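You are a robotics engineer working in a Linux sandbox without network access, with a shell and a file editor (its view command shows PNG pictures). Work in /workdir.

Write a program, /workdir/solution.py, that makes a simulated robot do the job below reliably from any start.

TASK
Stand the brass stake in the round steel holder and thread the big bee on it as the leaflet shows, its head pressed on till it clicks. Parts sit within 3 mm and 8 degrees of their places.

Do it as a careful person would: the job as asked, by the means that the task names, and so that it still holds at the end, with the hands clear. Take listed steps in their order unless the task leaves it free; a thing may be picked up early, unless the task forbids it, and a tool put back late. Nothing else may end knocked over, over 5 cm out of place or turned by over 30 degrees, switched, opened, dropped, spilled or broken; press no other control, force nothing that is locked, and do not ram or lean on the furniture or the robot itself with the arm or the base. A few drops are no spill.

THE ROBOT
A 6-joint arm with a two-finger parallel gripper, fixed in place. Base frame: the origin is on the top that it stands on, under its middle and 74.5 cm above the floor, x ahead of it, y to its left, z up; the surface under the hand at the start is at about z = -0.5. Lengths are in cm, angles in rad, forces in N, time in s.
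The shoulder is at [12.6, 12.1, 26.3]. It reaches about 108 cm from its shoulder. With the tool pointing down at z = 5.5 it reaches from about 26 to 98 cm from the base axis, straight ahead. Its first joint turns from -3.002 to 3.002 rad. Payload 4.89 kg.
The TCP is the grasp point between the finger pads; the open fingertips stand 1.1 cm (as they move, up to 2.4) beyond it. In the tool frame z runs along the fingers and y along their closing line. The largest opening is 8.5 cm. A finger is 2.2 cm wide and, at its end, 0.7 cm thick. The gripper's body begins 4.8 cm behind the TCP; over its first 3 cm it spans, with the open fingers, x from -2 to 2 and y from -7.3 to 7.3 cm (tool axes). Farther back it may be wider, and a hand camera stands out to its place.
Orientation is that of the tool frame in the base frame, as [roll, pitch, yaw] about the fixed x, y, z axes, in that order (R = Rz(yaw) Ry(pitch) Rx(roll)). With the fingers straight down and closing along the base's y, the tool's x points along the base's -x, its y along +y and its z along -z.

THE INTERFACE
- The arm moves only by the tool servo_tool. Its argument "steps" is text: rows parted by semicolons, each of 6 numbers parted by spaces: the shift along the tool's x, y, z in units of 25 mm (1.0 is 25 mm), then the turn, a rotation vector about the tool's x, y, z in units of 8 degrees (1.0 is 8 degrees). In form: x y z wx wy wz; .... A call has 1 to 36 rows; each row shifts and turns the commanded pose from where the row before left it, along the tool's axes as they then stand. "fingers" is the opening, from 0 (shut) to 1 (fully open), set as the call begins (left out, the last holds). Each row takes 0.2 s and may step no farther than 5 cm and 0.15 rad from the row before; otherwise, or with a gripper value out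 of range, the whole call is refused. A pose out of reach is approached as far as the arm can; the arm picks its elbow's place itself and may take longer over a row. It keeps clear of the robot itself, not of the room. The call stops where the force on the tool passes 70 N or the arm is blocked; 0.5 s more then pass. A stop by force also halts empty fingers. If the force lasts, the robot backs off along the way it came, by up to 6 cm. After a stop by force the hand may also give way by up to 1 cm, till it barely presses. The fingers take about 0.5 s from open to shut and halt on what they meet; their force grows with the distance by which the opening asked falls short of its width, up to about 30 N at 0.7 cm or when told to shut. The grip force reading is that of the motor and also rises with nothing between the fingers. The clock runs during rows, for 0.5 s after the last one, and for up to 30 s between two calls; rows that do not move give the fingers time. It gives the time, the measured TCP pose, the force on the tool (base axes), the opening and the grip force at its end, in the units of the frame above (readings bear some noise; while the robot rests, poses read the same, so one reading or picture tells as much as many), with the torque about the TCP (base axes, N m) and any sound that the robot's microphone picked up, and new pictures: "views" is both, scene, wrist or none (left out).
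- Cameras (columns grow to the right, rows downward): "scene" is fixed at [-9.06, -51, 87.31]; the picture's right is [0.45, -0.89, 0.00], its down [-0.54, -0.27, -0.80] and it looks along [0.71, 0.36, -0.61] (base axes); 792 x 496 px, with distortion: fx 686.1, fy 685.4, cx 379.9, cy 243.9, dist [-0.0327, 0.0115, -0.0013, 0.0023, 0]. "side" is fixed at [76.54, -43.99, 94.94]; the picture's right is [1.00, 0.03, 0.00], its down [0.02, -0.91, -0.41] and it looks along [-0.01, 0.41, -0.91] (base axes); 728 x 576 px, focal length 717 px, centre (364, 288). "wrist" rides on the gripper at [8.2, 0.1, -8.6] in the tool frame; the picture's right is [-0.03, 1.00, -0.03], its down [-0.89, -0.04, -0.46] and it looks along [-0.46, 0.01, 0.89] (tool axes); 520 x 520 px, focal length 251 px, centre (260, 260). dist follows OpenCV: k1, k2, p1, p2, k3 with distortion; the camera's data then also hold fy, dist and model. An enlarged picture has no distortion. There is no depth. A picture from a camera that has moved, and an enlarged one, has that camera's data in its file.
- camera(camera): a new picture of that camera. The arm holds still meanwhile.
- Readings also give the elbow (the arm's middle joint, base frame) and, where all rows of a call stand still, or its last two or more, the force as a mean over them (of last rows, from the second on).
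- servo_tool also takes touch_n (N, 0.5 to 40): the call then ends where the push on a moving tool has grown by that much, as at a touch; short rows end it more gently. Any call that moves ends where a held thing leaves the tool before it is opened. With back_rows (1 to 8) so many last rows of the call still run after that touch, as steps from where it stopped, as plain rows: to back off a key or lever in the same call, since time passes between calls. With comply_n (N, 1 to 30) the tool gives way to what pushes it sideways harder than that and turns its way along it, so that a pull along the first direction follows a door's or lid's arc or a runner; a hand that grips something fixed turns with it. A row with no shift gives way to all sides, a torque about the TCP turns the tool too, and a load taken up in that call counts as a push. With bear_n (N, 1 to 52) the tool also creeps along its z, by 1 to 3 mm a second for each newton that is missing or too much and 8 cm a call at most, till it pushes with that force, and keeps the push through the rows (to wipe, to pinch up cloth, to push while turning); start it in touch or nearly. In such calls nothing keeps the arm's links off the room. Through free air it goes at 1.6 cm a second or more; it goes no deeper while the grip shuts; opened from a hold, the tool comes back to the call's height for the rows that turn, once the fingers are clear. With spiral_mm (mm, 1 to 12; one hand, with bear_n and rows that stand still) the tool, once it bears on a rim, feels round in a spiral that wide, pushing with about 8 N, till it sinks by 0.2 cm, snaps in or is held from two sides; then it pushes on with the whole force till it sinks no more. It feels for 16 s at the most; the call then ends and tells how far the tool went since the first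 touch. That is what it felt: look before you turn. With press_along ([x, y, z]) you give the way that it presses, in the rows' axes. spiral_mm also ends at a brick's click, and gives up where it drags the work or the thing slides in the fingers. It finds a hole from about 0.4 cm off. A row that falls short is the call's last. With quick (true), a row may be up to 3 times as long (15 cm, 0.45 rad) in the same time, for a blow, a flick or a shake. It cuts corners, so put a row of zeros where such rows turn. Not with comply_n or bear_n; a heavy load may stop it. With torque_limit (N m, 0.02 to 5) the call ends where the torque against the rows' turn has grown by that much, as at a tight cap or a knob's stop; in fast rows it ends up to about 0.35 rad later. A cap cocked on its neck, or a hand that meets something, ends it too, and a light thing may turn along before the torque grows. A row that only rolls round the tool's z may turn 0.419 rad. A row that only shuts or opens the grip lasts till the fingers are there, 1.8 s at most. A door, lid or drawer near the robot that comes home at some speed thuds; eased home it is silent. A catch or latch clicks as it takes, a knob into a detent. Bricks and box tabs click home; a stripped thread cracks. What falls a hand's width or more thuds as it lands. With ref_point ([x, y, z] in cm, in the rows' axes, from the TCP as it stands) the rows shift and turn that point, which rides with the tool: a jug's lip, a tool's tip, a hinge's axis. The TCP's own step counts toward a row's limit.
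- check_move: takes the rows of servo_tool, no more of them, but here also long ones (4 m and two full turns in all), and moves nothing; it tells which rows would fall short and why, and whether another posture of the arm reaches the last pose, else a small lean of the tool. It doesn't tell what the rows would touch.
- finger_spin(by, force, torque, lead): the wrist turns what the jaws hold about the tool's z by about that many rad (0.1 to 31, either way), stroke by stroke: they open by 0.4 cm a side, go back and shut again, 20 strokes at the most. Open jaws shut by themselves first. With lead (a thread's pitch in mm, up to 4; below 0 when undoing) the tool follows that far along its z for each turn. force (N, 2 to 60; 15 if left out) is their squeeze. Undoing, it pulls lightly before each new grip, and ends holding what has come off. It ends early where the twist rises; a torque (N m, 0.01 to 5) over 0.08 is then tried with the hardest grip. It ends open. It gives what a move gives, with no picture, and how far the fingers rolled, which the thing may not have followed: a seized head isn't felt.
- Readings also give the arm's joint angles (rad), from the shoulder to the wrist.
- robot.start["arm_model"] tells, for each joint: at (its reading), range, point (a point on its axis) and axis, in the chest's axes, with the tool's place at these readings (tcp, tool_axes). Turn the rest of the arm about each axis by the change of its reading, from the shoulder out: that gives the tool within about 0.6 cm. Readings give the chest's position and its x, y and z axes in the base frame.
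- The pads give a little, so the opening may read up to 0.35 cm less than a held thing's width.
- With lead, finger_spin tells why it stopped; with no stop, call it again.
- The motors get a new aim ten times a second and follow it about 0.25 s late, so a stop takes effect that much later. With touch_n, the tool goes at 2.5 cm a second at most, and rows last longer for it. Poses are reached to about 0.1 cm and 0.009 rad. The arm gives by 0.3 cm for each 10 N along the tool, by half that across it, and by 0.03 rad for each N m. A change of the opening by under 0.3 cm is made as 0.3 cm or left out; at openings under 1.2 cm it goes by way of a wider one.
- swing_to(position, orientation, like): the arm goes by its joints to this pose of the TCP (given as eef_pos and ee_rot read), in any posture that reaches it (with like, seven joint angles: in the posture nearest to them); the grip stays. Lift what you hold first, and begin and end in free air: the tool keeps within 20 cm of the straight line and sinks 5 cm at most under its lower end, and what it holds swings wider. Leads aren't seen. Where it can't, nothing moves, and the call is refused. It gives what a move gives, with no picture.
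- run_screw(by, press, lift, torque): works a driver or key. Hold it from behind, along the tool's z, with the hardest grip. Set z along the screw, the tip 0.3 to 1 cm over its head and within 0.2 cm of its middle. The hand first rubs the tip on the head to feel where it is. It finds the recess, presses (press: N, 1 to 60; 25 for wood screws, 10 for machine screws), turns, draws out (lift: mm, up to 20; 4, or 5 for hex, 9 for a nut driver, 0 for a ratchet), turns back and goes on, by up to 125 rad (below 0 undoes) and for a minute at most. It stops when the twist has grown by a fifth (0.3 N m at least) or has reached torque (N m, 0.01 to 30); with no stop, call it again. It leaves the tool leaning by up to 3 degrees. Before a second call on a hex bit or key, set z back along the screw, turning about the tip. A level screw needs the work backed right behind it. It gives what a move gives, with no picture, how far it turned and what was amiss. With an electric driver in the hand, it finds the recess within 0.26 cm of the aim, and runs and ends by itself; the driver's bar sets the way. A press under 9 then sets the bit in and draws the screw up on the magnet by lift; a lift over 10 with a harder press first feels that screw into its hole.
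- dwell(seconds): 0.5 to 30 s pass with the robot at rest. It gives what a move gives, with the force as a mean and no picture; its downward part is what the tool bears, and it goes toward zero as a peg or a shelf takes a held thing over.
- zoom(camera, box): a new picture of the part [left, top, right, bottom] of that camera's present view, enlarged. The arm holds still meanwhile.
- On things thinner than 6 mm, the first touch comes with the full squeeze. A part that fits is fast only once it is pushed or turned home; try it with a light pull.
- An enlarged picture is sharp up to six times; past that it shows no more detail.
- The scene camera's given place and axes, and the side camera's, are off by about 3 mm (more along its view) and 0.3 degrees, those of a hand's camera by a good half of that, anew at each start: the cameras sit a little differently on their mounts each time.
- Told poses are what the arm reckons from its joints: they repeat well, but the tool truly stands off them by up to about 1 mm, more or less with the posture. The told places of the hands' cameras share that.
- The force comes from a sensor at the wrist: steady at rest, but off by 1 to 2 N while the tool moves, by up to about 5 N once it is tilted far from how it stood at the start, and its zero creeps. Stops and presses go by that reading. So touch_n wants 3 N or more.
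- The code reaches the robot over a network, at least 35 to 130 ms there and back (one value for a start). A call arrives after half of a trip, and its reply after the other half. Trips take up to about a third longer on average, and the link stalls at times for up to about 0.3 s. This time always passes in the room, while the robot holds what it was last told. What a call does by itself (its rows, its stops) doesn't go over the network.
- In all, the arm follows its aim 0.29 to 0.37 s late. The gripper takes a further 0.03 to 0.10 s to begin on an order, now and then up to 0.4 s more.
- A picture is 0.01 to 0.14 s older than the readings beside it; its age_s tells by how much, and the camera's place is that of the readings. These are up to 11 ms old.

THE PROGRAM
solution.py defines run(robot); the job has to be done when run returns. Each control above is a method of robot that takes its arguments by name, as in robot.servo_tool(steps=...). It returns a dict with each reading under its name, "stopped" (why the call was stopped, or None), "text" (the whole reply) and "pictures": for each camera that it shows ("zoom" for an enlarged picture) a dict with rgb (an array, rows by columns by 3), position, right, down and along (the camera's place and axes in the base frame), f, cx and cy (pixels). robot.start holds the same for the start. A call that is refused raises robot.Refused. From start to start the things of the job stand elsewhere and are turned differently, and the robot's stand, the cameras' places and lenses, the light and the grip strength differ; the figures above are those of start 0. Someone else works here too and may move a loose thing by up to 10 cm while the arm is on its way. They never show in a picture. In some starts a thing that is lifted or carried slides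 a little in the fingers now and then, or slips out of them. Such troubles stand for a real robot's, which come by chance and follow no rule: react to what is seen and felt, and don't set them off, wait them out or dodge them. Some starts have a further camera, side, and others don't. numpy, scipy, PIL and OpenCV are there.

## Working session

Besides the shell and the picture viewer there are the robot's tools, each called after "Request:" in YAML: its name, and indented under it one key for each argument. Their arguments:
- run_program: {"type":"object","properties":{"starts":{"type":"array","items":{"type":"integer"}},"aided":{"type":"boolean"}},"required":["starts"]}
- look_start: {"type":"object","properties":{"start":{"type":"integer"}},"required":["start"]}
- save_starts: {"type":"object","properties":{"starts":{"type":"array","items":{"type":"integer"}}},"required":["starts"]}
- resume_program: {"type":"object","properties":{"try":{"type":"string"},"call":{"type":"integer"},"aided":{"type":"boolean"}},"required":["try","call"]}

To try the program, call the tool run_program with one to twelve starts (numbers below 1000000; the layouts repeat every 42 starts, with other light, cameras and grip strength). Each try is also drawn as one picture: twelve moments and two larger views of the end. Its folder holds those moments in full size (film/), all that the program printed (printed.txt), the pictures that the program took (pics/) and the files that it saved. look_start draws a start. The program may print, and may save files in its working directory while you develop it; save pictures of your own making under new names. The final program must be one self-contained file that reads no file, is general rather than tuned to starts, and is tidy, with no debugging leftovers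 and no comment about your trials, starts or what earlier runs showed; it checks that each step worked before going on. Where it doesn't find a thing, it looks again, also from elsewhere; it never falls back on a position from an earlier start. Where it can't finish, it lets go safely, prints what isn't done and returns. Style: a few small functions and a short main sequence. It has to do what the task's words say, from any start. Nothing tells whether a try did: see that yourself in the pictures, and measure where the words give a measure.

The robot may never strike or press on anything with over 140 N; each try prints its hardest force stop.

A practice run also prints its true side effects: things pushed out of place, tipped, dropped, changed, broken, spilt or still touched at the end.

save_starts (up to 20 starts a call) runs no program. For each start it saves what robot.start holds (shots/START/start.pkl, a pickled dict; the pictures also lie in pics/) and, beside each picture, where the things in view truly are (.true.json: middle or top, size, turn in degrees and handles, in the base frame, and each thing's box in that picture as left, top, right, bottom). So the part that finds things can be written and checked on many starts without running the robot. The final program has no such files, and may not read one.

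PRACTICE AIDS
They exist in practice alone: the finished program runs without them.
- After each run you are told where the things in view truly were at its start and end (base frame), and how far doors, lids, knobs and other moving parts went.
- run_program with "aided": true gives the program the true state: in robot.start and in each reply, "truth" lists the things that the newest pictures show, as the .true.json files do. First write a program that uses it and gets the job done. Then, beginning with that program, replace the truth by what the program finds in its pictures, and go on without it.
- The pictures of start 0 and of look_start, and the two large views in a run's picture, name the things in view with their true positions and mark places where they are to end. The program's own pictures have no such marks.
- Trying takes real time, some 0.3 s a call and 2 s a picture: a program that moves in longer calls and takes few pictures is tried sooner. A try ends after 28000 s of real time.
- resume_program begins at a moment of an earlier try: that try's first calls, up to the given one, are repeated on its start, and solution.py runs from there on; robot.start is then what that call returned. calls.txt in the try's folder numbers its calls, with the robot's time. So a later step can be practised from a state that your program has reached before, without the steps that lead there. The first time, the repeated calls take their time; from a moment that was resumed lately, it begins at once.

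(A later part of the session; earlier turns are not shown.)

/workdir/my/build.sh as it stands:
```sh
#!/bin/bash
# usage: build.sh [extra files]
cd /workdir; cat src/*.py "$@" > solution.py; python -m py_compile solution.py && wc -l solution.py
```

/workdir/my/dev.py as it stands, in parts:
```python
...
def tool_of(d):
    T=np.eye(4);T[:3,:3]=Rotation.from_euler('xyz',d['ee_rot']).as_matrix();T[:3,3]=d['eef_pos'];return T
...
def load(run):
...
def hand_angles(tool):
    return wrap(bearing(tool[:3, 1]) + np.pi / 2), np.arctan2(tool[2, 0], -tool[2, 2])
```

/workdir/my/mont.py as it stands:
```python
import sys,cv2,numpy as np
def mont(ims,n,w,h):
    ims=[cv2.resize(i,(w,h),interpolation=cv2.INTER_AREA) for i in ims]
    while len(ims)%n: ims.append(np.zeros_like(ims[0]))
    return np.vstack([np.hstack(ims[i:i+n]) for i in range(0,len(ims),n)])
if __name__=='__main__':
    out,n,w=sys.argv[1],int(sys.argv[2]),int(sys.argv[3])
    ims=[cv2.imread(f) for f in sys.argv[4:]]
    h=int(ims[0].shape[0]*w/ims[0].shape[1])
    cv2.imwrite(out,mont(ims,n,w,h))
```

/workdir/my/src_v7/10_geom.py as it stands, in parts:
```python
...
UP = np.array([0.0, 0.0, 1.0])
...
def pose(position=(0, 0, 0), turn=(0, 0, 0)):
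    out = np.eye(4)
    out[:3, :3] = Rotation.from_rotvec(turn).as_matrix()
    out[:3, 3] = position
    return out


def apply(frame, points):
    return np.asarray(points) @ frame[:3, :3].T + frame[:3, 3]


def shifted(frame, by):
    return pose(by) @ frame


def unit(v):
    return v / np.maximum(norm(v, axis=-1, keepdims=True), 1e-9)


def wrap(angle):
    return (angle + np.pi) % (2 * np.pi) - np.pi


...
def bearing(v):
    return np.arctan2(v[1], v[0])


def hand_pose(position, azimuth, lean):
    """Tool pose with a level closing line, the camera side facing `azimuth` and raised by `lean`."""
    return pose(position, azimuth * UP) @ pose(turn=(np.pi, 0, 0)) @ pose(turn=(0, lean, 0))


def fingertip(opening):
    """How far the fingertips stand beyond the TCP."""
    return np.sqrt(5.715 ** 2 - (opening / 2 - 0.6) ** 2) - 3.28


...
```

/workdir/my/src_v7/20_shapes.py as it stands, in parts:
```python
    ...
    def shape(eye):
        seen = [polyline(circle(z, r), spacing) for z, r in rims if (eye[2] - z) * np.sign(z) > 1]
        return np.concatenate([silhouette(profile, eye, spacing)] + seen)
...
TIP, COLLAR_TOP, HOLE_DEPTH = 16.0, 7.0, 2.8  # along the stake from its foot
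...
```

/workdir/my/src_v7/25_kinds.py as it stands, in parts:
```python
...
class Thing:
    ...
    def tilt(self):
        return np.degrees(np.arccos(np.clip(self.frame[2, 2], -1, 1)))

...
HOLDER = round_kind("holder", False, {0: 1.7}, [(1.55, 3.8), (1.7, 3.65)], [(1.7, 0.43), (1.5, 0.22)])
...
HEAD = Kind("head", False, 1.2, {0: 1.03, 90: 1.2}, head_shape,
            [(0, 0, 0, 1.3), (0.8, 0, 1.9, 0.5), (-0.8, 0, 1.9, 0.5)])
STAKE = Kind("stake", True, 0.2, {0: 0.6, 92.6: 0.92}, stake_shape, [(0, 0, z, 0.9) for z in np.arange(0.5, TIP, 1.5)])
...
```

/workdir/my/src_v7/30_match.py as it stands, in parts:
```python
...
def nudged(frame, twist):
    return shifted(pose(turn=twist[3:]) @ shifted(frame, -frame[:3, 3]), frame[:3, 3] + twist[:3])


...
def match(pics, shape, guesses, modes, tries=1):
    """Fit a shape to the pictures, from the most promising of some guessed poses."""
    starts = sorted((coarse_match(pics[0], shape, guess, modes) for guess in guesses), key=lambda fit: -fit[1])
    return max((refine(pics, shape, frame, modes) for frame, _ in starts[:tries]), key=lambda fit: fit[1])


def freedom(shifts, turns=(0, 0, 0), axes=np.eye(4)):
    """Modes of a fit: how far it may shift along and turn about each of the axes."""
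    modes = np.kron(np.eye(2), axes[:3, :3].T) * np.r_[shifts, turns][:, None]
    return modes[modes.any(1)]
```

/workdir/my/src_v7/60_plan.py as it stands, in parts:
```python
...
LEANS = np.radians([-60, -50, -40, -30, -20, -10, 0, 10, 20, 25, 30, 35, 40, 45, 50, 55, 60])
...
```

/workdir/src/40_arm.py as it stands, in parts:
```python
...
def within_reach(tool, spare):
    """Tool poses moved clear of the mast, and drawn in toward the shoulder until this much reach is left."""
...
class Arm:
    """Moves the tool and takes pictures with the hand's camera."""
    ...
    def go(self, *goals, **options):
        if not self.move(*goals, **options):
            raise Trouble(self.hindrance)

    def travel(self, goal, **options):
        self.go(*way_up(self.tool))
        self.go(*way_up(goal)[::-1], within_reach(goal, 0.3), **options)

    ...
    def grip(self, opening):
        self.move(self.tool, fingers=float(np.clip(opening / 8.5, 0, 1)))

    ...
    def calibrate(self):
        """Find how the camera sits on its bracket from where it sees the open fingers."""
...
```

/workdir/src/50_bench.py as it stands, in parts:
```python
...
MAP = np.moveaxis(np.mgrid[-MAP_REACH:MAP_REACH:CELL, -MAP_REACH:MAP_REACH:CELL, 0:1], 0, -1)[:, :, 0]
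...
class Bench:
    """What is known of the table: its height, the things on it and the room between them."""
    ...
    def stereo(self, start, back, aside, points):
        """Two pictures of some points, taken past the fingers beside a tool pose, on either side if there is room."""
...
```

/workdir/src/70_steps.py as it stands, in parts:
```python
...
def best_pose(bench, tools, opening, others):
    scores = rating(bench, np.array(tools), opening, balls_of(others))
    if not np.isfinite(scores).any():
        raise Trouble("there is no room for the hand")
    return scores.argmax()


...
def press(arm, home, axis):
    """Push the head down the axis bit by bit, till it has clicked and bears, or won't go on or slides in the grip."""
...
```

Request:
run_program:
  starts: [202,209]
  aided: true

```text
start 202: the program ran to its end; ended at 529 s after 324 calls; force stops 0; side effects: none; picture: runs/032_start202/film.png
truly, at the start (base frame, cm): round steel holder middle [13.5, -90.3, 1.4], turned -45.0 degrees; brass stake middle [22.6, -75.2, 8.3], turned -43.0 degrees; tapered tail bead middle [14.1, -70.6, 0.7], turned 52.0 degrees; flat bead middle [30.3, -49.9, 0.3], turned 79.0 degrees; flat bead middle [33.4, -75.3, 0.3], turned 100.0 degrees; flat bead middle [24.1, -62.2, 0.3], turned -147.0 degrees; pair of large wings middle [7.6, -63.4, 0.3], turned -175.0 degrees; barrel bead middle [27.8, -69.2, 0.5], turned 124.0 degrees; bee head middle [16.1, -78.3, 0.9], turned -1.0 degrees; cutter leaflet middle [37.2, -23.5, 13.0], turned -76.0 degrees; can strip middle [20.6, -33.8, 0.9], turned -81.0 degrees; strip rest middle [20.6, -33.8, 0.3], turned -81.0 degrees; cutter die middle [12.8, -36.9, 2.2], turned -76.0 degrees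; round punch middle [19.0, -18.3, 2.7], turned -76.0 degrees; round punch middle [14.5, -19.4, 2.7], turned -76.0 degrees; round punch middle [10.1, -20.5, 2.7], turned -76.0 degrees
truly, at the end (base frame, cm): round steel holder middle [13.5, -90.3, 1.4], turned -45.0 degrees; brass stake middle [13.6, -90.5, 8.3], turned -49.0 degrees; tapered tail bead middle [13.7, -90.5, 8.3], turned -68.0 degrees; flat bead middle [13.7, -90.6, 12.0], turned -93.0 degrees; flat bead middle [13.7, -90.6, 10.9], turned -38.0 degrees; flat bead middle [13.7, -90.5, 9.8], turned 90.0 degrees; pair of large wings middle [13.2, -91.2, 13.2], turned 137.0 degrees; barrel bead middle [13.8, -90.7, 14.5], turned -17.0 degrees; bee head middle [24.8, -94.8, 0.9], turned 174.0 degrees; wooden stake rest middle [22.6, -75.2, 1.2], turned -86.0 degrees; thumb nut middle [9.3, -57.9, 0.4], turned 7.0 degrees; thumb nut middle [16.7, -56.5, 0.4], turned -8.0 degrees
fake slip
Setback: the yellow flat bead slipped out of the fingers.
fake slip
Not done: the head does not click. Not in place: head.

start 209: the program ran to its end; ended at 481 s after 282 calls; force stops 0; side effects: none; picture: runs/032_start209/film.png
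truly, at the start (base frame, cm): round steel holder middle [100.5, -16.7, 1.6], turned -147.0 degrees; brass stake middle [88.3, -11.4, 8.5], turned -2.0 degrees; tapered tail bead middle [90.7, -5.7, 0.9], turned 1.0 degrees; flat bead middle [79.7, -3.3, 0.5], turned 60.0 degrees; flat bead middle [61.7, -22.5, 0.5], turned 124.0 degrees; flat bead middle [69.1, -16.5, 0.5], turned -170.0 degrees; pair of large wings middle [66.5, -5.4, 0.5], turned -66.0 degrees; barrel bead middle [78.1, -14.0, 0.7], turned -35.0 degrees; bee head middle [75.2, -24.6, 1.1], turned 170.0 degrees; cutter leaflet middle [39.3, 22.3, 13.2], turned -11.0 degrees; round punch middle [26.8, 8.1, 2.9], turned -11.0 degrees; round punch middle [25.9, 3.6, 2.9], turned -11.0 degrees; can strip middle [41.7, 3.1, 1.2], turned -16.0 degrees; strip rest middle [41.7, 3.1, 0.5], turned -16.0 degrees; round punch middle [25.0, -0.9, 2.9], turned -11.0 degrees; punch stand middle [24.5, -3.2, 0.7], turned -11.0 degrees
truly, at the end (base frame, cm): round steel holder middle [100.5, -16.7, 1.6], turned -147.0 degrees; brass stake middle [100.5, -16.9, 8.5], turned -10.0 degrees; tapered tail bead middle [100.5, -17.0, 8.5], turned 76.0 degrees; flat bead middle [100.5, -17.0, 10.0], turned -147.0 degrees; flat bead middle [100.5, -17.1, 11.1], turned -67.0 degrees; flat bead middle [100.5, -17.1, 12.2], turned 3.0 degrees; pair of large wings middle [100.1, -17.8, 13.4], turned 146.0 degrees; barrel bead middle [100.5, -17.2, 14.7], turned 133.0 degrees; bee head middle [106.3, -2.8, 1.1], turned 123.0 degrees; wooden stake rest middle [88.1, -11.5, 1.4], turned 33.0 degrees; bee leaflet middle [87.6, 12.0, 13.2], turned -14.0 degrees
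fake slip
fake slip
Not done: the head does not click. Not in place: head.
```

```bash
cd /workdir/my; cat > tl.py <<'E'
from dev import *
L=pickle.load(open(f'/workdir/runs/{sys.argv[1]}/rec.pkl','rb'))
g=[i for i,(n,k,r) in enumerate(L) if k.get('fingers')==0][-1]
for i,(n,k,r) in list(enumerate(L))[g+5:]:
    if n=='zoom': print(i,[(t['centre'],t['tilt']) for t in r.get('truth') or [] if t['name'] in('bee head','brass stake')])
    else: print(i,{a:round(b,2) for a,b in k.items() if a in('touch_n','fingers')},r['eef_pos'],r['wrist_force'],r['grip_width'],r['grasp_force'],r.get('heard') or '',np.degrees(hand_angles(tool_of(r))).round())
E
python tl.py 032_start202; python tl.py 032_start209
```

```text
284 [([13.6, -90.5, 8.3], 2), ([19.7, -90.8, 20.7], 2)]
285 {} [9.47, -86.7, 22.23] [0.2, -0.8, -0.3] 2.36 24.1  [-111.    8.]
286 [([13.6, -90.5, 8.3], 2), ([9.3, -86.9, 20.9], 2)]
287 [([13.6, -90.5, 8.3], 2), ([9.3, -87.0, 20.9], 2)]
288 {} [13.99, -90.78, 19.77] [0.7, 0.0, 0.2] 2.36 23.4  [-118.    8.]
289 {'touch_n': 4} [13.97, -90.81, 19.11] [-0.2, 0.5, 1.0] 2.36 23.8  [-118.    8.]
290 {} [13.98, -90.81, 19.09] [-0.1, 0.4, 3.4] 2.36 23.9  [-118.    8.]
291 {} [13.91, -90.79, 19.04] [0.3, 0.3, 4.9] 2.36 24.2  [-118.    8.]
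292 {} [13.93, -90.77, 19.01] [0.1, -0.5, 6.0] 2.36 24.1  [-118.    8.]
293 {} [13.93, -90.8, 18.96] [0.6, -0.1, 8.0] 2.36 23.7  [-118.    8.]
294 {} [13.98, -90.76, 18.92] [0.6, -0.1, 9.5] 2.36 23.5  [-118.    8.]
295 {} [13.89, -90.79, 18.86] [0.6, -0.1, 10.0] 2.36 23.0  [-118.    8.]
296 {} [13.94, -90.78, 18.81] [0.5, 0.0, 12.3] 2.36 23.6  [-118.    8.]
297 {} [13.83, -90.84, 18.74] [0.3, 0.2, 13.5] 2.36 23.9  [-118.    8.]
298 {} [13.96, -90.77, 18.57] [-0.2, -0.2, 13.6] 2.36 24.2  [-118.    8.]
299 {} [13.95, -90.71, 18.56] [0.0, 0.0, 6.0] 2.36 23.9  [-118.    7.]
300 {'fingers': 0.46} [13.95, -90.7, 18.58] [-0.4, 0.0, 0.9] 3.88 0.1  [-118.    7.]
301 {} [13.97, -90.86, 21.08] [0.2, 0.2, 0.2] 3.88 0.0  [-118.    8.]
302 {} [10.11, -86.36, 22.42] [0.1, -0.4, -0.2] 3.88 0.0  [-118.    8.]
303 [([13.7, -90.5, 8.3], 2), ([13.7, -91.1, 17.5], 11)]
304 {} [19.91, -91.23, 22.15] [0.5, 0.0, 0.7] 3.88 0.0  [-118.    8.]
305 [([13.7, -90.5, 8.3], 2), ([13.7, -91.1, 17.5], 11)]
306 {} [19.08, -86.49, 31.04] [0.6, -0.6, -0.3] 3.88 0.0  [-118.    8.]
307 {'fingers': 0.12} [13.99, -91.08, 28.5] [-0.4, -0.8, 0.0] 0.96 0.1  [-32.  18.]
308 {'fingers': 0.12} [13.99, -91.05, 22.7] [-0.6, -0.7, -0.2] 0.96 0.2  [-32.  18.]
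309 {'touch_n': 4} [13.9, -91.11, 20.55] [-0.4, -0.9, 0.3] 0.99 0.0  [-32.  18.]
310 {} [13.89, -91.11, 20.55] [-0.4, -0.8, 1.9] 0.96 0.2  [-32.  18.]
311 {} [13.88, -91.09, 20.49] [-0.3, -1.1, 4.4] 0.99 0.3  [-32.  18.]
312 {} [13.99, -91.03, 20.19] [1.3, -1.4, 2.1] 0.99 0.8  [-32.  18.]
313 {} [13.95, -91.15, 20.12] [2.6, -1.6, 3.7] 0.99 0.5  [-33.  18.]
314 {} [13.92, -91.06, 20.03] [3.6, -1.9, 4.7] 0.99 0.9  [-32.  18.]
315 {} [13.85, -91.05, 19.7] [2.6, -1.7, 2.3] 0.96 0.1  [-32.  18.]
316 {} [13.93, -91.04, 19.69] [2.6, -1.4, 3.4] 0.96 0.2  [-33.  18.]
317 {} [13.82, -91.11, 19.55] [3.0, -1.9, 2.9] 0.96 0.3  [-33.  18.]
318 {} [13.89, -91.01, 19.3] [2.5, -1.8, 2.7] 0.96 0.4  [-32.  18.]
319 {} [13.88, -91.09, 19.23] [2.7, -1.5, 3.0] 0.99 0.7  [-32.  18.]
320 {} [13.84, -91.01, 19.03] [2.5, -1.5, 2.9] 0.99 0.2  [-32.  18.]
321 {} [13.89, -90.98, 18.9] [2.2, -2.0, 3.2] 0.99 0.5  [-33.  18.]
322 {} [13.85, -91.11, 18.92] [2.0, -1.8, 1.5] 0.99 0.1  [-32.  18.]
323 {'fingers': 0.46} [13.8, -91.11, 22.69] [-0.5, -0.4, -0.5] 3.88 0.1 thud [-33.  18.]
324 {} [13.64, -89.1, 30.96] [-0.3, 0.1, -0.8] 3.88 0.1  [-33.  18.]
230 {} [94.55, -19.56, 22.1] [-1.5, 0.7, -0.1] 2.39 36.4  [-42.  19.]
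231 [([100.5, -16.9, 8.5], 2), ([95.0, -19.9, 20.8], 2)]
232 [([100.5, -16.9, 8.5], 2), ([95.0, -19.9, 20.8], 2)]
233 {} [100.07, -17.17, 20.01] [-2.0, 0.4, 0.7] 2.39 36.0  [-26.  19.]
234 {'touch_n': 4} [100.07, -17.13, 19.28] [-1.1, 1.8, 1.0] 2.39 35.4  [-26.  19.]
235 {} [99.96, -17.17, 19.24] [-0.9, 1.4, 3.9] 2.39 36.1  [-26.  19.]
236 {} [100.08, -17.14, 19.21] [-1.7, 0.4, 5.0] 2.39 35.5  [-27.  19.]
237 {} [100.03, -17.19, 19.19] [-1.9, 0.4, 7.2] 2.39 35.7  [-26.  19.]
238 {} [99.97, -17.11, 19.18] [-1.4, 0.5, 8.0] 2.39 35.8  [-26.  19.]
239 {} [100.1, -17.16, 19.16] [-1.1, 0.5, 9.2] 2.39 35.5  [-27.  19.]
240 {} [99.94, -17.13, 19.11] [-0.8, 0.0, 12.2] 2.39 36.1  [-26.  19.]
241 {} [100.07, -17.12, 19.0] [-2.0, 0.3, 12.0] 2.39 35.9  [-26.  19.]
242 {} [100.03, -17.15, 18.98] [-1.5, 0.5, 13.4] 2.39 35.9  [-27.  19.]
243 {} [100.02, -17.14, 18.92] [-1.3, -0.2, 16.2] 2.39 35.8  [-26.  19.]
244 {} [99.99, -17.08, 18.81] [-1.8, -0.3, 16.6] 2.36 35.6  [-26.  19.]
245 {} [100.01, -17.2, 18.59] [-2.3, 0.3, 14.5] 2.36 35.6  [-27.  19.]
246 {} [99.96, -17.08, 18.63] [-1.4, -0.4, 8.3] 2.36 36.3  [-27.  19.]
247 {'fingers': 0.46} [99.95, -17.07, 18.63] [-1.6, 0.1, -0.4] 3.95 0.1  [-27.  19.]
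248 {} [99.99, -17.2, 21.12] [-0.7, 0.3, -0.4] 3.95 0.0  [-26.  19.]
249 {} [100.32, -11.31, 22.12] [-1.3, 0.0, 0.1] 3.95 0.0  [-26.  19.]
250 [([100.5, -16.9, 8.5], 2), ([100.3, -17.2, 17.8], 6)]
251 {} [95.35, -21.08, 22.11] [-1.2, 0.4, -0.1] 3.95 0.0  [-26.  19.]
252 [([100.5, -16.9, 8.5], 2), ([100.3, -17.2, 17.8], 6)]
253 {} [95.36, -21.07, 30.97] [-1.1, 0.6, 0.0] 3.95 0.1  [-26.  19.]
254 {'fingers': 0.12} [100.39, -17.3, 22.8] [-1.3, 0.3, 0.5] 0.91 0.1  [-34.  20.]
255 {'touch_n': 4} [100.4, -17.21, 20.7] [-1.6, 0.4, 1.6] 0.91 0.3  [-34.  20.]
256 {} [100.39, -17.21, 20.69] [-1.3, 0.5, 3.1] 0.91 0.4  [-34.  20.]
257 {} [100.25, -17.29, 20.67] [-1.3, 0.6, 5.9] 0.97 0.5  [-34.  20.]
258 {} [100.37, -17.23, 20.66] [-1.8, 0.1, 7.5] 0.97 1.0  [-34.  20.]
259 {} [100.37, -17.2, 20.6] [-1.7, 0.6, 8.7] 1.01 1.7  [-34.  20.]
260 {} [100.4, -17.25, 20.56] [-2.3, 1.1, 10.8] 0.97 1.3  [-34.  20.]
261 {} [100.34, -17.22, 20.49] [-1.8, 2.1, 11.8] 0.97 2.2  [-34.  20.]
262 {} [100.38, -17.25, 20.49] [-2.3, 2.2, 13.1] 0.97 1.2  [-34.  20.]
263 {} [100.42, -17.27, 20.5] [-2.8, 2.4, 16.2] 0.97 1.5  [-34.  20.]
264 {} [100.35, -17.25, 20.48] [-2.7, 2.0, 17.8] 0.97 1.6  [-34.  20.]
265 {} [100.34, -17.27, 20.47] [-2.5, 2.0, 20.4] 1.01 1.5  [-34.  20.]
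266 {} [100.39, -17.25, 20.47] [-2.7, 1.4, 21.4] 1.01 1.9  [-34.  20.]
267 {} [100.34, -17.25, 20.46] [-2.5, 1.1, 23.5] 1.01 1.9  [-34.  20.]
268 {} [100.41, -17.23, 20.45] [-3.0, 1.3, 26.0] 1.01 2.7  [-34.  20.]
269 {} [100.34, -17.25, 20.43] [-2.2, 1.2, 26.9] 1.01 2.5  [-34.  20.]
270 {} [100.35, -17.25, 20.42] [-2.5, 1.4, 29.7] 1.01 2.4  [-33.  20.]
271 {} [100.41, -17.23, 20.42] [-1.9, 1.5, 31.9] 1.01 3.0  [-34.  20.]
272 {} [100.38, -17.26, 20.42] [-2.4, 2.2, 34.1] 1.01 2.7  [-34.  20.]
273 {} [100.4, -17.19, 20.41] [-2.8, 1.6, 35.8] 1.01 2.7  [-33.  20.]
274 {} [100.36, -17.26, 20.41] [-1.9, 2.3, 37.0] 1.01 3.9  [-34.  20.]
275 {} [100.32, -17.26, 20.41] [-1.7, 1.7, 40.3] 1.04 3.3  [-34.  20.]
276 {} [100.39, -17.19, 20.39] [-2.2, 1.7, 41.7] 1.04 3.3  [-34.  20.]
277 {} [100.43, -17.27, 20.4] [-2.6, 2.1, 44.5] 1.04 3.9  [-34.  20.]
278 {} [100.35, -17.24, 20.4] [-2.1, 1.5, 45.2] 1.04 4.2  [-33.  20.]
279 {} [100.36, -17.25, 20.39] [-2.9, 1.4, 48.6] 1.04 3.8  [-34.  20.]
280 {} [100.19, -17.22, 20.42] [-2.2, 1.3, 22.3] 1.04 4.7  [-34.  19.]
281 {'fingers': 0.46} [100.38, -17.33, 21.36] [-2.1, -0.3, -0.2] 3.95 0.0 thud [-34.  19.]
282 {} [97.78, -16.85, 30.96] [-0.7, 0.2, -0.2] 3.95 0.2  [-34.  19.]
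```

```bash
cd /workdir/my; cat > pa.py <<'E'
from dev import *
for d in sorted(glob.glob('/workdir/runs/'+sys.argv[1]+'/rec.pkl')):
    L=pickle.load(open(d,'rb'));hd=None;out=[];cur=None
    for i,(n,k,r) in enumerate(L):
        for t in r.get('truth') or []:
            if t['name']=='bee head' and n=='zoom': hd=t
        if n!='servo_tool': continue
        if k.get('touch_n')==4 and hd and hd['centre'][2]>14 and r['eef_pos'][2]>14:
            cur=dict(g=r['grasp_force'],lean=np.degrees(hand_angles(tool_of(r))[1]),tilt=hd['tilt'],f=0,c='NO',f0=L[i-1][2]['wrist_force'][2]);out.append(cur)
        elif 'fingers' in k: cur=None
        if cur:
            if 'snap' in str(r.get('heard')): cur['c']='ok'
            elif cur['c']=='NO': cur['f']=max(cur['f'],r['wrist_force'][2]-cur['f0'])
    if out and (len(out)>1 or abs(out[0]['lean'])>5): print(d[14:-8],' | '.join('g%(g).0f lean %(lean).0f tilt %(tilt)d F %(f).0f %(c)s'%o for o in out))
E
python pa.py '*'
```

```text
015_start3 g35 lean -48 tilt 3 F 7 ok
015_start6 g32 lean -44 tilt 2 F 10 ok
015_start8 g24 lean -49 tilt 2 F 8 ok
015_start9 g25 lean -43 tilt 2 F 35 NO | g24 lean -42 tilt 4 F 32 NO | g25 lean -42 tilt 8 F 42 NO | g25 lean -44 tilt 13 F 29 NO | g24 lean -43 tilt 8 F 10 NO
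019_start12 g29 lean 1 tilt 3 F 16 NO | g1 lean 2 tilt 4 F 18 ok
019_start9 g25 lean 1 tilt 3 F 14 NO | g0 lean 1 tilt 9 F 17 ok
020_start50001 g41 lean 31 tilt 2 F 12 ok
020_start7 g42 lean 29 tilt 2 F 15 ok
021_start18 g29 lean 1 tilt 2 F 12 NO | g0 lean 0 tilt 11 F 14 ok
021_start20 g29 lean 83 tilt 23 F 0 NO | g28 lean 83 tilt 23 F 0 NO | g29 lean 3 tilt 3 F 17 NO | g0 lean 3 tilt 12 F 21 ok
021_start21 g30 lean 16 tilt 2 F 7 NO | g0 lean 23 tilt 4 F 43 ok
021_start22 g28 lean -9 tilt 1 F 10 ok
021_start25 g30 lean 8 tilt 1 F 13 ok
022_start16 g29 lean 1 tilt 1 F 12 NO | g0 lean -1 tilt 13 F 15 ok
022_start27 g26 lean 11 tilt 2 F 9 ok
023_start29 g26 lean 1 tilt 2 F 14 NO | g0 lean 2 tilt 13 F 26 ok
023_start33 g33 lean 1 tilt 0 F 15 NO | g1 lean -1 tilt 2 F 18 ok
026_start15 g26 lean 4 tilt 2 F 13 NO | g1 lean 2 tilt 7 F 18 ok
026_start29 g26 lean -1 tilt 2 F 14 NO | g1 lean -0 tilt 1 F 17 ok
026_start34 g30 lean 10 tilt 2 F 10 ok
026_start36 g32 lean 3 tilt 1 F 16 NO | g0 lean 2 tilt 8 F 16 ok
026_start39 g28 lean 2 tilt 0 F 15 NO | g0 lean 1 tilt 8 F 41 ok
026_start41 g32 lean 29 tilt 3 F 21 NO | g1 lean 24 tilt 5 F 21 ok
027_start100 g25 lean 3 tilt 2 F 14 NO | g0 lean 2 tilt 7 F 17 ok
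027_start105 g26 lean 20 tilt 1 F 8 ok
027_start106 g30 lean 20 tilt 2 F 13 NO | g1 lean 2 tilt 3 F 12 ok
027_start109 g37 lean 8 tilt 2 F 17 ok
027_start111 g45 lean 27 tilt 2 F 8 ok
028_start128 g27 lean 8 tilt 2 F 9 ok
028_start130 g31 lean -0 tilt 1 F 10 NO | g0 lean 1 tilt 4 F 17 ok
028_start133 g26 lean 44 tilt 2 F 9 ok
028_start135 g28 lean 2 tilt 2 F 7 NO | g0 lean 2 tilt 3 F 2 ok
028_start138 g31 lean 0 tilt 1 F 12 NO | g0 lean -1 tilt 6 F 12 ok
030_start112 g27 lean 2 tilt 2 F 15 NO | g0 lean 0 tilt 5 F 15 ok
030_start114 g27 lean 1 tilt 1 F 13 NO | g0 lean 1 tilt 4 F 14 ok
030_start117 g29 lean 7 tilt 3 F 12 NO | g0 lean 1 tilt 9 F 18 ok
030_start119 g42 lean 8 tilt 2 F 9 ok
031_start109 g36 lean 8 tilt 2 F 18 ok
031_start125 g37 lean 20 tilt 1 F 13 ok
031_start201 g23 lean 10 tilt 2 F 13 NO | g0 lean 0 tilt 4 F 17 ok
032_start202 g24 lean 8 tilt 2 F 13 NO | g0 lean 18 tilt 11 F 5 NO
032_start209 g35 lean 19 tilt 2 F 16 NO | g0 lean 20 tilt 6 F 48 NO
```

```bash
cd /workdir/my; python - <<'E'
from dev import *
for r in '021_start21 026_start39 023_start29 026_start41 022_start16 021_start18 021_start20 030_start117 019_start9'.split():
    L=pickle.load(open(f'/workdir/runs/{r}/rec.pkl','rb'))
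    g=[i for i,(n,k,r) in enumerate(L) if k.get('fingers')==0][-1]
    j=next(i for i in range(g+1,len(L)) if 'fingers' in L[i][1]);print(r,j+1,L[j+1][2]['eef_pos'])
E
cat > xp.py <<'E'


OPEN,FORCE_LEAN=1.9,None
def tr(robot,names=('bee head',)):
    r=robot.camera(camera='wrist');return {t['name']:t for t in r['truth']}
def run(robot):
    np.set_printoptions(precision=2,suppress=True,linewidth=200)
    arm=Arm(robot);bench=Bench(arm)
    T={t['name']:t for t in robot.camera(camera='scene')['truth']};T.update(tr(robot))
    h,s,w=(T[k] for k in('round steel holder','brass stake','pair of large wings'))
    bench.height=h['centre'][2]-1.7;bench.room=bench.headroom=bench.bare=np.full(MAP.shape[:2],50.)
    bench.things=[Thing(HOLDER,pose(h['centre']))]
    ax=unit(np.array(T['barrel bead']['centre'])-h['centre']+1.1*UP)
    bench.stake=Thing(STAKE,pose(np.array(h['centre'])-1.1*UP,np.cross(UP,ax)))
    head=Thing(HEAD,pose(TIP*UP,np.radians(w['yaw'])*UP))
    start=arm.tool;arm.go(within_reach(shifted(start,3*UP),.4));arm.calibrate();arm.grip(3.9);arm.go(start)
    guess=bench.stake.frame@shifted(head.frame,0.6*UP)
    pics=bench.stereo(arm.tool,2,5.5,guess[:3,3])
    seen,q=match(pics,skull_shape,[guess],freedom((0.7,0.7,0.3),(0.2,0.2,0)))
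    tilts=[nudged(seen,np.r_[0,0,0,a,b,0]) for a in (-.15,0,.15) for b in(-.15,0,.15)]
    seen,q2=match(pics,head_shape,tilts,freedom((0.1,0.1,0.1),(0.1,0.1,0.15))[[3,4,0,1,2,5]],tries=9)
    t=tr(robot)['bee head'];print('seen',apply(seen,.62*UP),'tilt %.0f q %.2f %.2f'%(Thing(HEAD,seen).tilt(),q,q2),'true',t['centre'],t['tilt'],t['yaw'])
    centre=shifted(guess,(seen-guess)[:3,3]-0.6*guess[:3,2])
    rise=np.sqrt(1.28**2-(OPEN/2)**2)
    leans=LEANS if FORCE_LEAN is None else np.radians([FORCE_LEAN])
    homes=centre@[hand_pose((0,0,0),turn+off,lean)@pose((0,0,-rise-fingertip(OPEN))) for turn in(0,np.pi) for off in (0,-.25,.25,-.5,.5) for lean in leans]
    home=homes[best_pose(bench,homes,OPEN,bench.things)]
    arm.travel(shifted(home,3*UP),fingers=OPEN/8.5)
    log=[];n=arm.note;f0=np.array(arm.reply['wrist_force'])
    def note(r): n(r);log.append('%.0f:%.0f/%.0f%s'%(100*(arm.tool-home)[2,3],r['wrist_force'][2]-f0[2],norm((r['wrist_force']-f0)[:2]),'*' if r.get('heard') else ''))
    arm.note=note
    press(arm,home,guess[:3,2]);print(np.degrees(hand_angles(home)).round(),*log,arm.width);arm.note=n
    arm.go(shifted(home,3*UP));arm.grip(4);t=tr(robot).get('bee head');print(arm.clicked,t and (t['centre'],t['tilt'],t['yaw']),w['yaw'])
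def hand_angles(tool):
    return wrap(bearing(tool[:3, 1]) + np.pi / 2), np.arctan2(tool[2, 0], -tool[2, 2])
E
cd ..; my/build.sh my/xp.py
```

```text
021_start21 225 [28.46, -92.21, 21.18]
026_start39 248 [67.08, 18.47, 20.88]
023_start29 279 [27.81, -67.34, 21.16]
026_start41 281 [100.19, -16.92, 21.03]
022_start16 246 [8.17, 70.1, 21.0]
021_start18 301 [66.26, -14.29, 20.72]
021_start20 293 [86.23, -14.21, 21.03]
030_start117 266 [18.52, -76.09, 21.21]
019_start9 260 [71.14, 5.46, 21.02]
1327 solution.py
```

Request:
resume_program:
  try: "032_start209"
  call: 248
  aided: true

```text
start 209: the program ran to its end; ended at 480 s after 40 calls; force stops 0; side effects: none; picture: runs/033_start209/film.png
truly, at the start (base frame, cm): round steel holder middle [100.5, -16.7, 1.6], turned -147.0 degrees; brass stake middle [88.3, -11.4, 8.5], turned -2.0 degrees; tapered tail bead middle [90.7, -5.7, 0.9], turned 1.0 degrees; flat bead middle [79.7, -3.3, 0.5], turned 60.0 degrees; flat bead middle [61.7, -22.5, 0.5], turned 124.0 degrees; flat bead middle [69.1, -16.5, 0.5], turned -170.0 degrees; pair of large wings middle [66.5, -5.4, 0.5], turned -66.0 degrees; barrel bead middle [78.1, -14.0, 0.7], turned -35.0 degrees; bee head middle [75.2, -24.6, 1.1], turned 170.0 degrees; cutter leaflet middle [39.3, 22.3, 13.2], turned -11.0 degrees; round punch middle [26.8, 8.1, 2.9], turned -11.0 degrees; round punch middle [25.9, 3.6, 2.9], turned -11.0 degrees; can strip middle [41.7, 3.1, 1.2], turned -16.0 degrees; strip rest middle [41.7, 3.1, 0.5], turned -16.0 degrees; round punch middle [25.0, -0.9, 2.9], turned -11.0 degrees; punch stand middle [24.5, -3.2, 0.7], turned -11.0 degrees
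truly, at the end (base frame, cm): round steel holder middle [100.5, -16.7, 1.6], turned -147.0 degrees; brass stake middle [100.6, -16.9, 8.5], turned -11.0 degrees; tapered tail bead middle [100.6, -17.0, 8.5], turned 75.0 degrees; flat bead middle [100.6, -17.0, 10.0], turned -148.0 degrees; flat bead middle [100.6, -17.0, 11.1], turned -67.0 degrees; flat bead middle [100.6, -17.1, 12.2], turned 2.0 degrees; pair of large wings middle [100.2, -17.8, 13.4], turned 145.0 degrees; barrel bead middle [100.7, -17.2, 14.7], turned 129.0 degrees; bee head middle [91.8, -9.7, 0.9], turned -161.0 degrees; wooden stake rest middle [88.1, -11.5, 1.4], turned 33.0 degrees; bee leaflet middle [87.6, 12.0, 13.2], turned -14.0 degrees
seen [100.36 -17.12  17.65] tilt 7 q 0.53 0.64 true [100.4, -17.1, 17.8] 7 139.0
[-41.  19.] 56:4/1 52:4/1 45:6/2 41:7/1 38:9/1 34:10/2 30:12/2 29:13/2 30:16/1 27:18/2 27:19/2 26:22/1 25:24/1 24:27/2 23:28/3 22:29/3 17:32/2 19:33/2 16:35/2 -251:-0/0* -251:-1/1 2.83
False ([91.8, -9.7, 0.9], 108, -161.0) 139.0
```

Request:
resume_program:
  try: "032_start202"
  call: 301
  aided: true

```text
start 202: the program ran to its end; ended at 533 s after 33 calls; force stops 0; side effects: none; picture: runs/034_start202/film.png
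truly, at the start (base frame, cm): round steel holder middle [13.5, -90.3, 1.4], turned -45.0 degrees; brass stake middle [22.6, -75.2, 8.3], turned -43.0 degrees; tapered tail bead middle [14.1, -70.6, 0.7], turned 52.0 degrees; flat bead middle [30.3, -49.9, 0.3], turned 79.0 degrees; flat bead middle [33.4, -75.3, 0.3], turned 100.0 degrees; flat bead middle [24.1, -62.2, 0.3], turned -147.0 degrees; pair of large wings middle [7.6, -63.4, 0.3], turned -175.0 degrees; barrel bead middle [27.8, -69.2, 0.5], turned 124.0 degrees; bee head middle [16.1, -78.3, 0.9], turned -1.0 degrees; cutter leaflet middle [37.2, -23.5, 13.0], turned -76.0 degrees; can strip middle [20.6, -33.8, 0.9], turned -81.0 degrees; strip rest middle [20.6, -33.8, 0.3], turned -81.0 degrees; cutter die middle [12.8, -36.9, 2.2], turned -76.0 degrees; round punch middle [19.0, -18.3, 2.7], turned -76.0 degrees; round punch middle [14.5, -19.4, 2.7], turned -76.0 degrees; round punch middle [10.1, -20.5, 2.7], turned -76.0 degrees
truly, at the end (base frame, cm): round steel holder middle [13.5, -90.3, 1.4], turned -45.0 degrees; brass stake middle [13.4, -90.1, 8.3], turned -37.0 degrees; tapered tail bead middle [13.4, -90.1, 8.3], turned -57.0 degrees; flat bead middle [13.3, -90.0, 12.0], turned -82.0 degrees; flat bead middle [13.3, -90.1, 10.9], turned -27.0 degrees; flat bead middle [13.4, -90.1, 9.8], turned 101.0 degrees; pair of large wings middle [12.8, -90.7, 13.2], turned 147.0 degrees; barrel bead middle [13.2, -90.0, 14.5], turned -8.0 degrees; bee head middle [13.1, -89.9, 17.0], turned 144.0 degrees; wooden stake rest middle [22.6, -75.2, 1.2], turned -86.0 degrees; thumb nut middle [9.3, -57.9, 0.4], turned 7.0 degrees; thumb nut middle [16.7, -56.5, 0.4], turned -8.0 degrees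; bee leaflet middle [48.1, -66.2, 13.0], turned -75.0 degrees
seen [ 13.62 -91.07  17.54] tilt 13 q 0.53 0.51 true [13.5, -91.1, 17.5] 12 138.0
[110.  -8.] 19:-0/0 23:3/1 24:5/1 24:8/1 22:10/1 18:11/1 12:13/1 11:14/1 6:18/0 9:19/1 6:21/1 6:24/1 -160:0/0* -170:0/0 2.39
True ([13.1, -89.9, 17.0], 4, 144.0) 139.0
```

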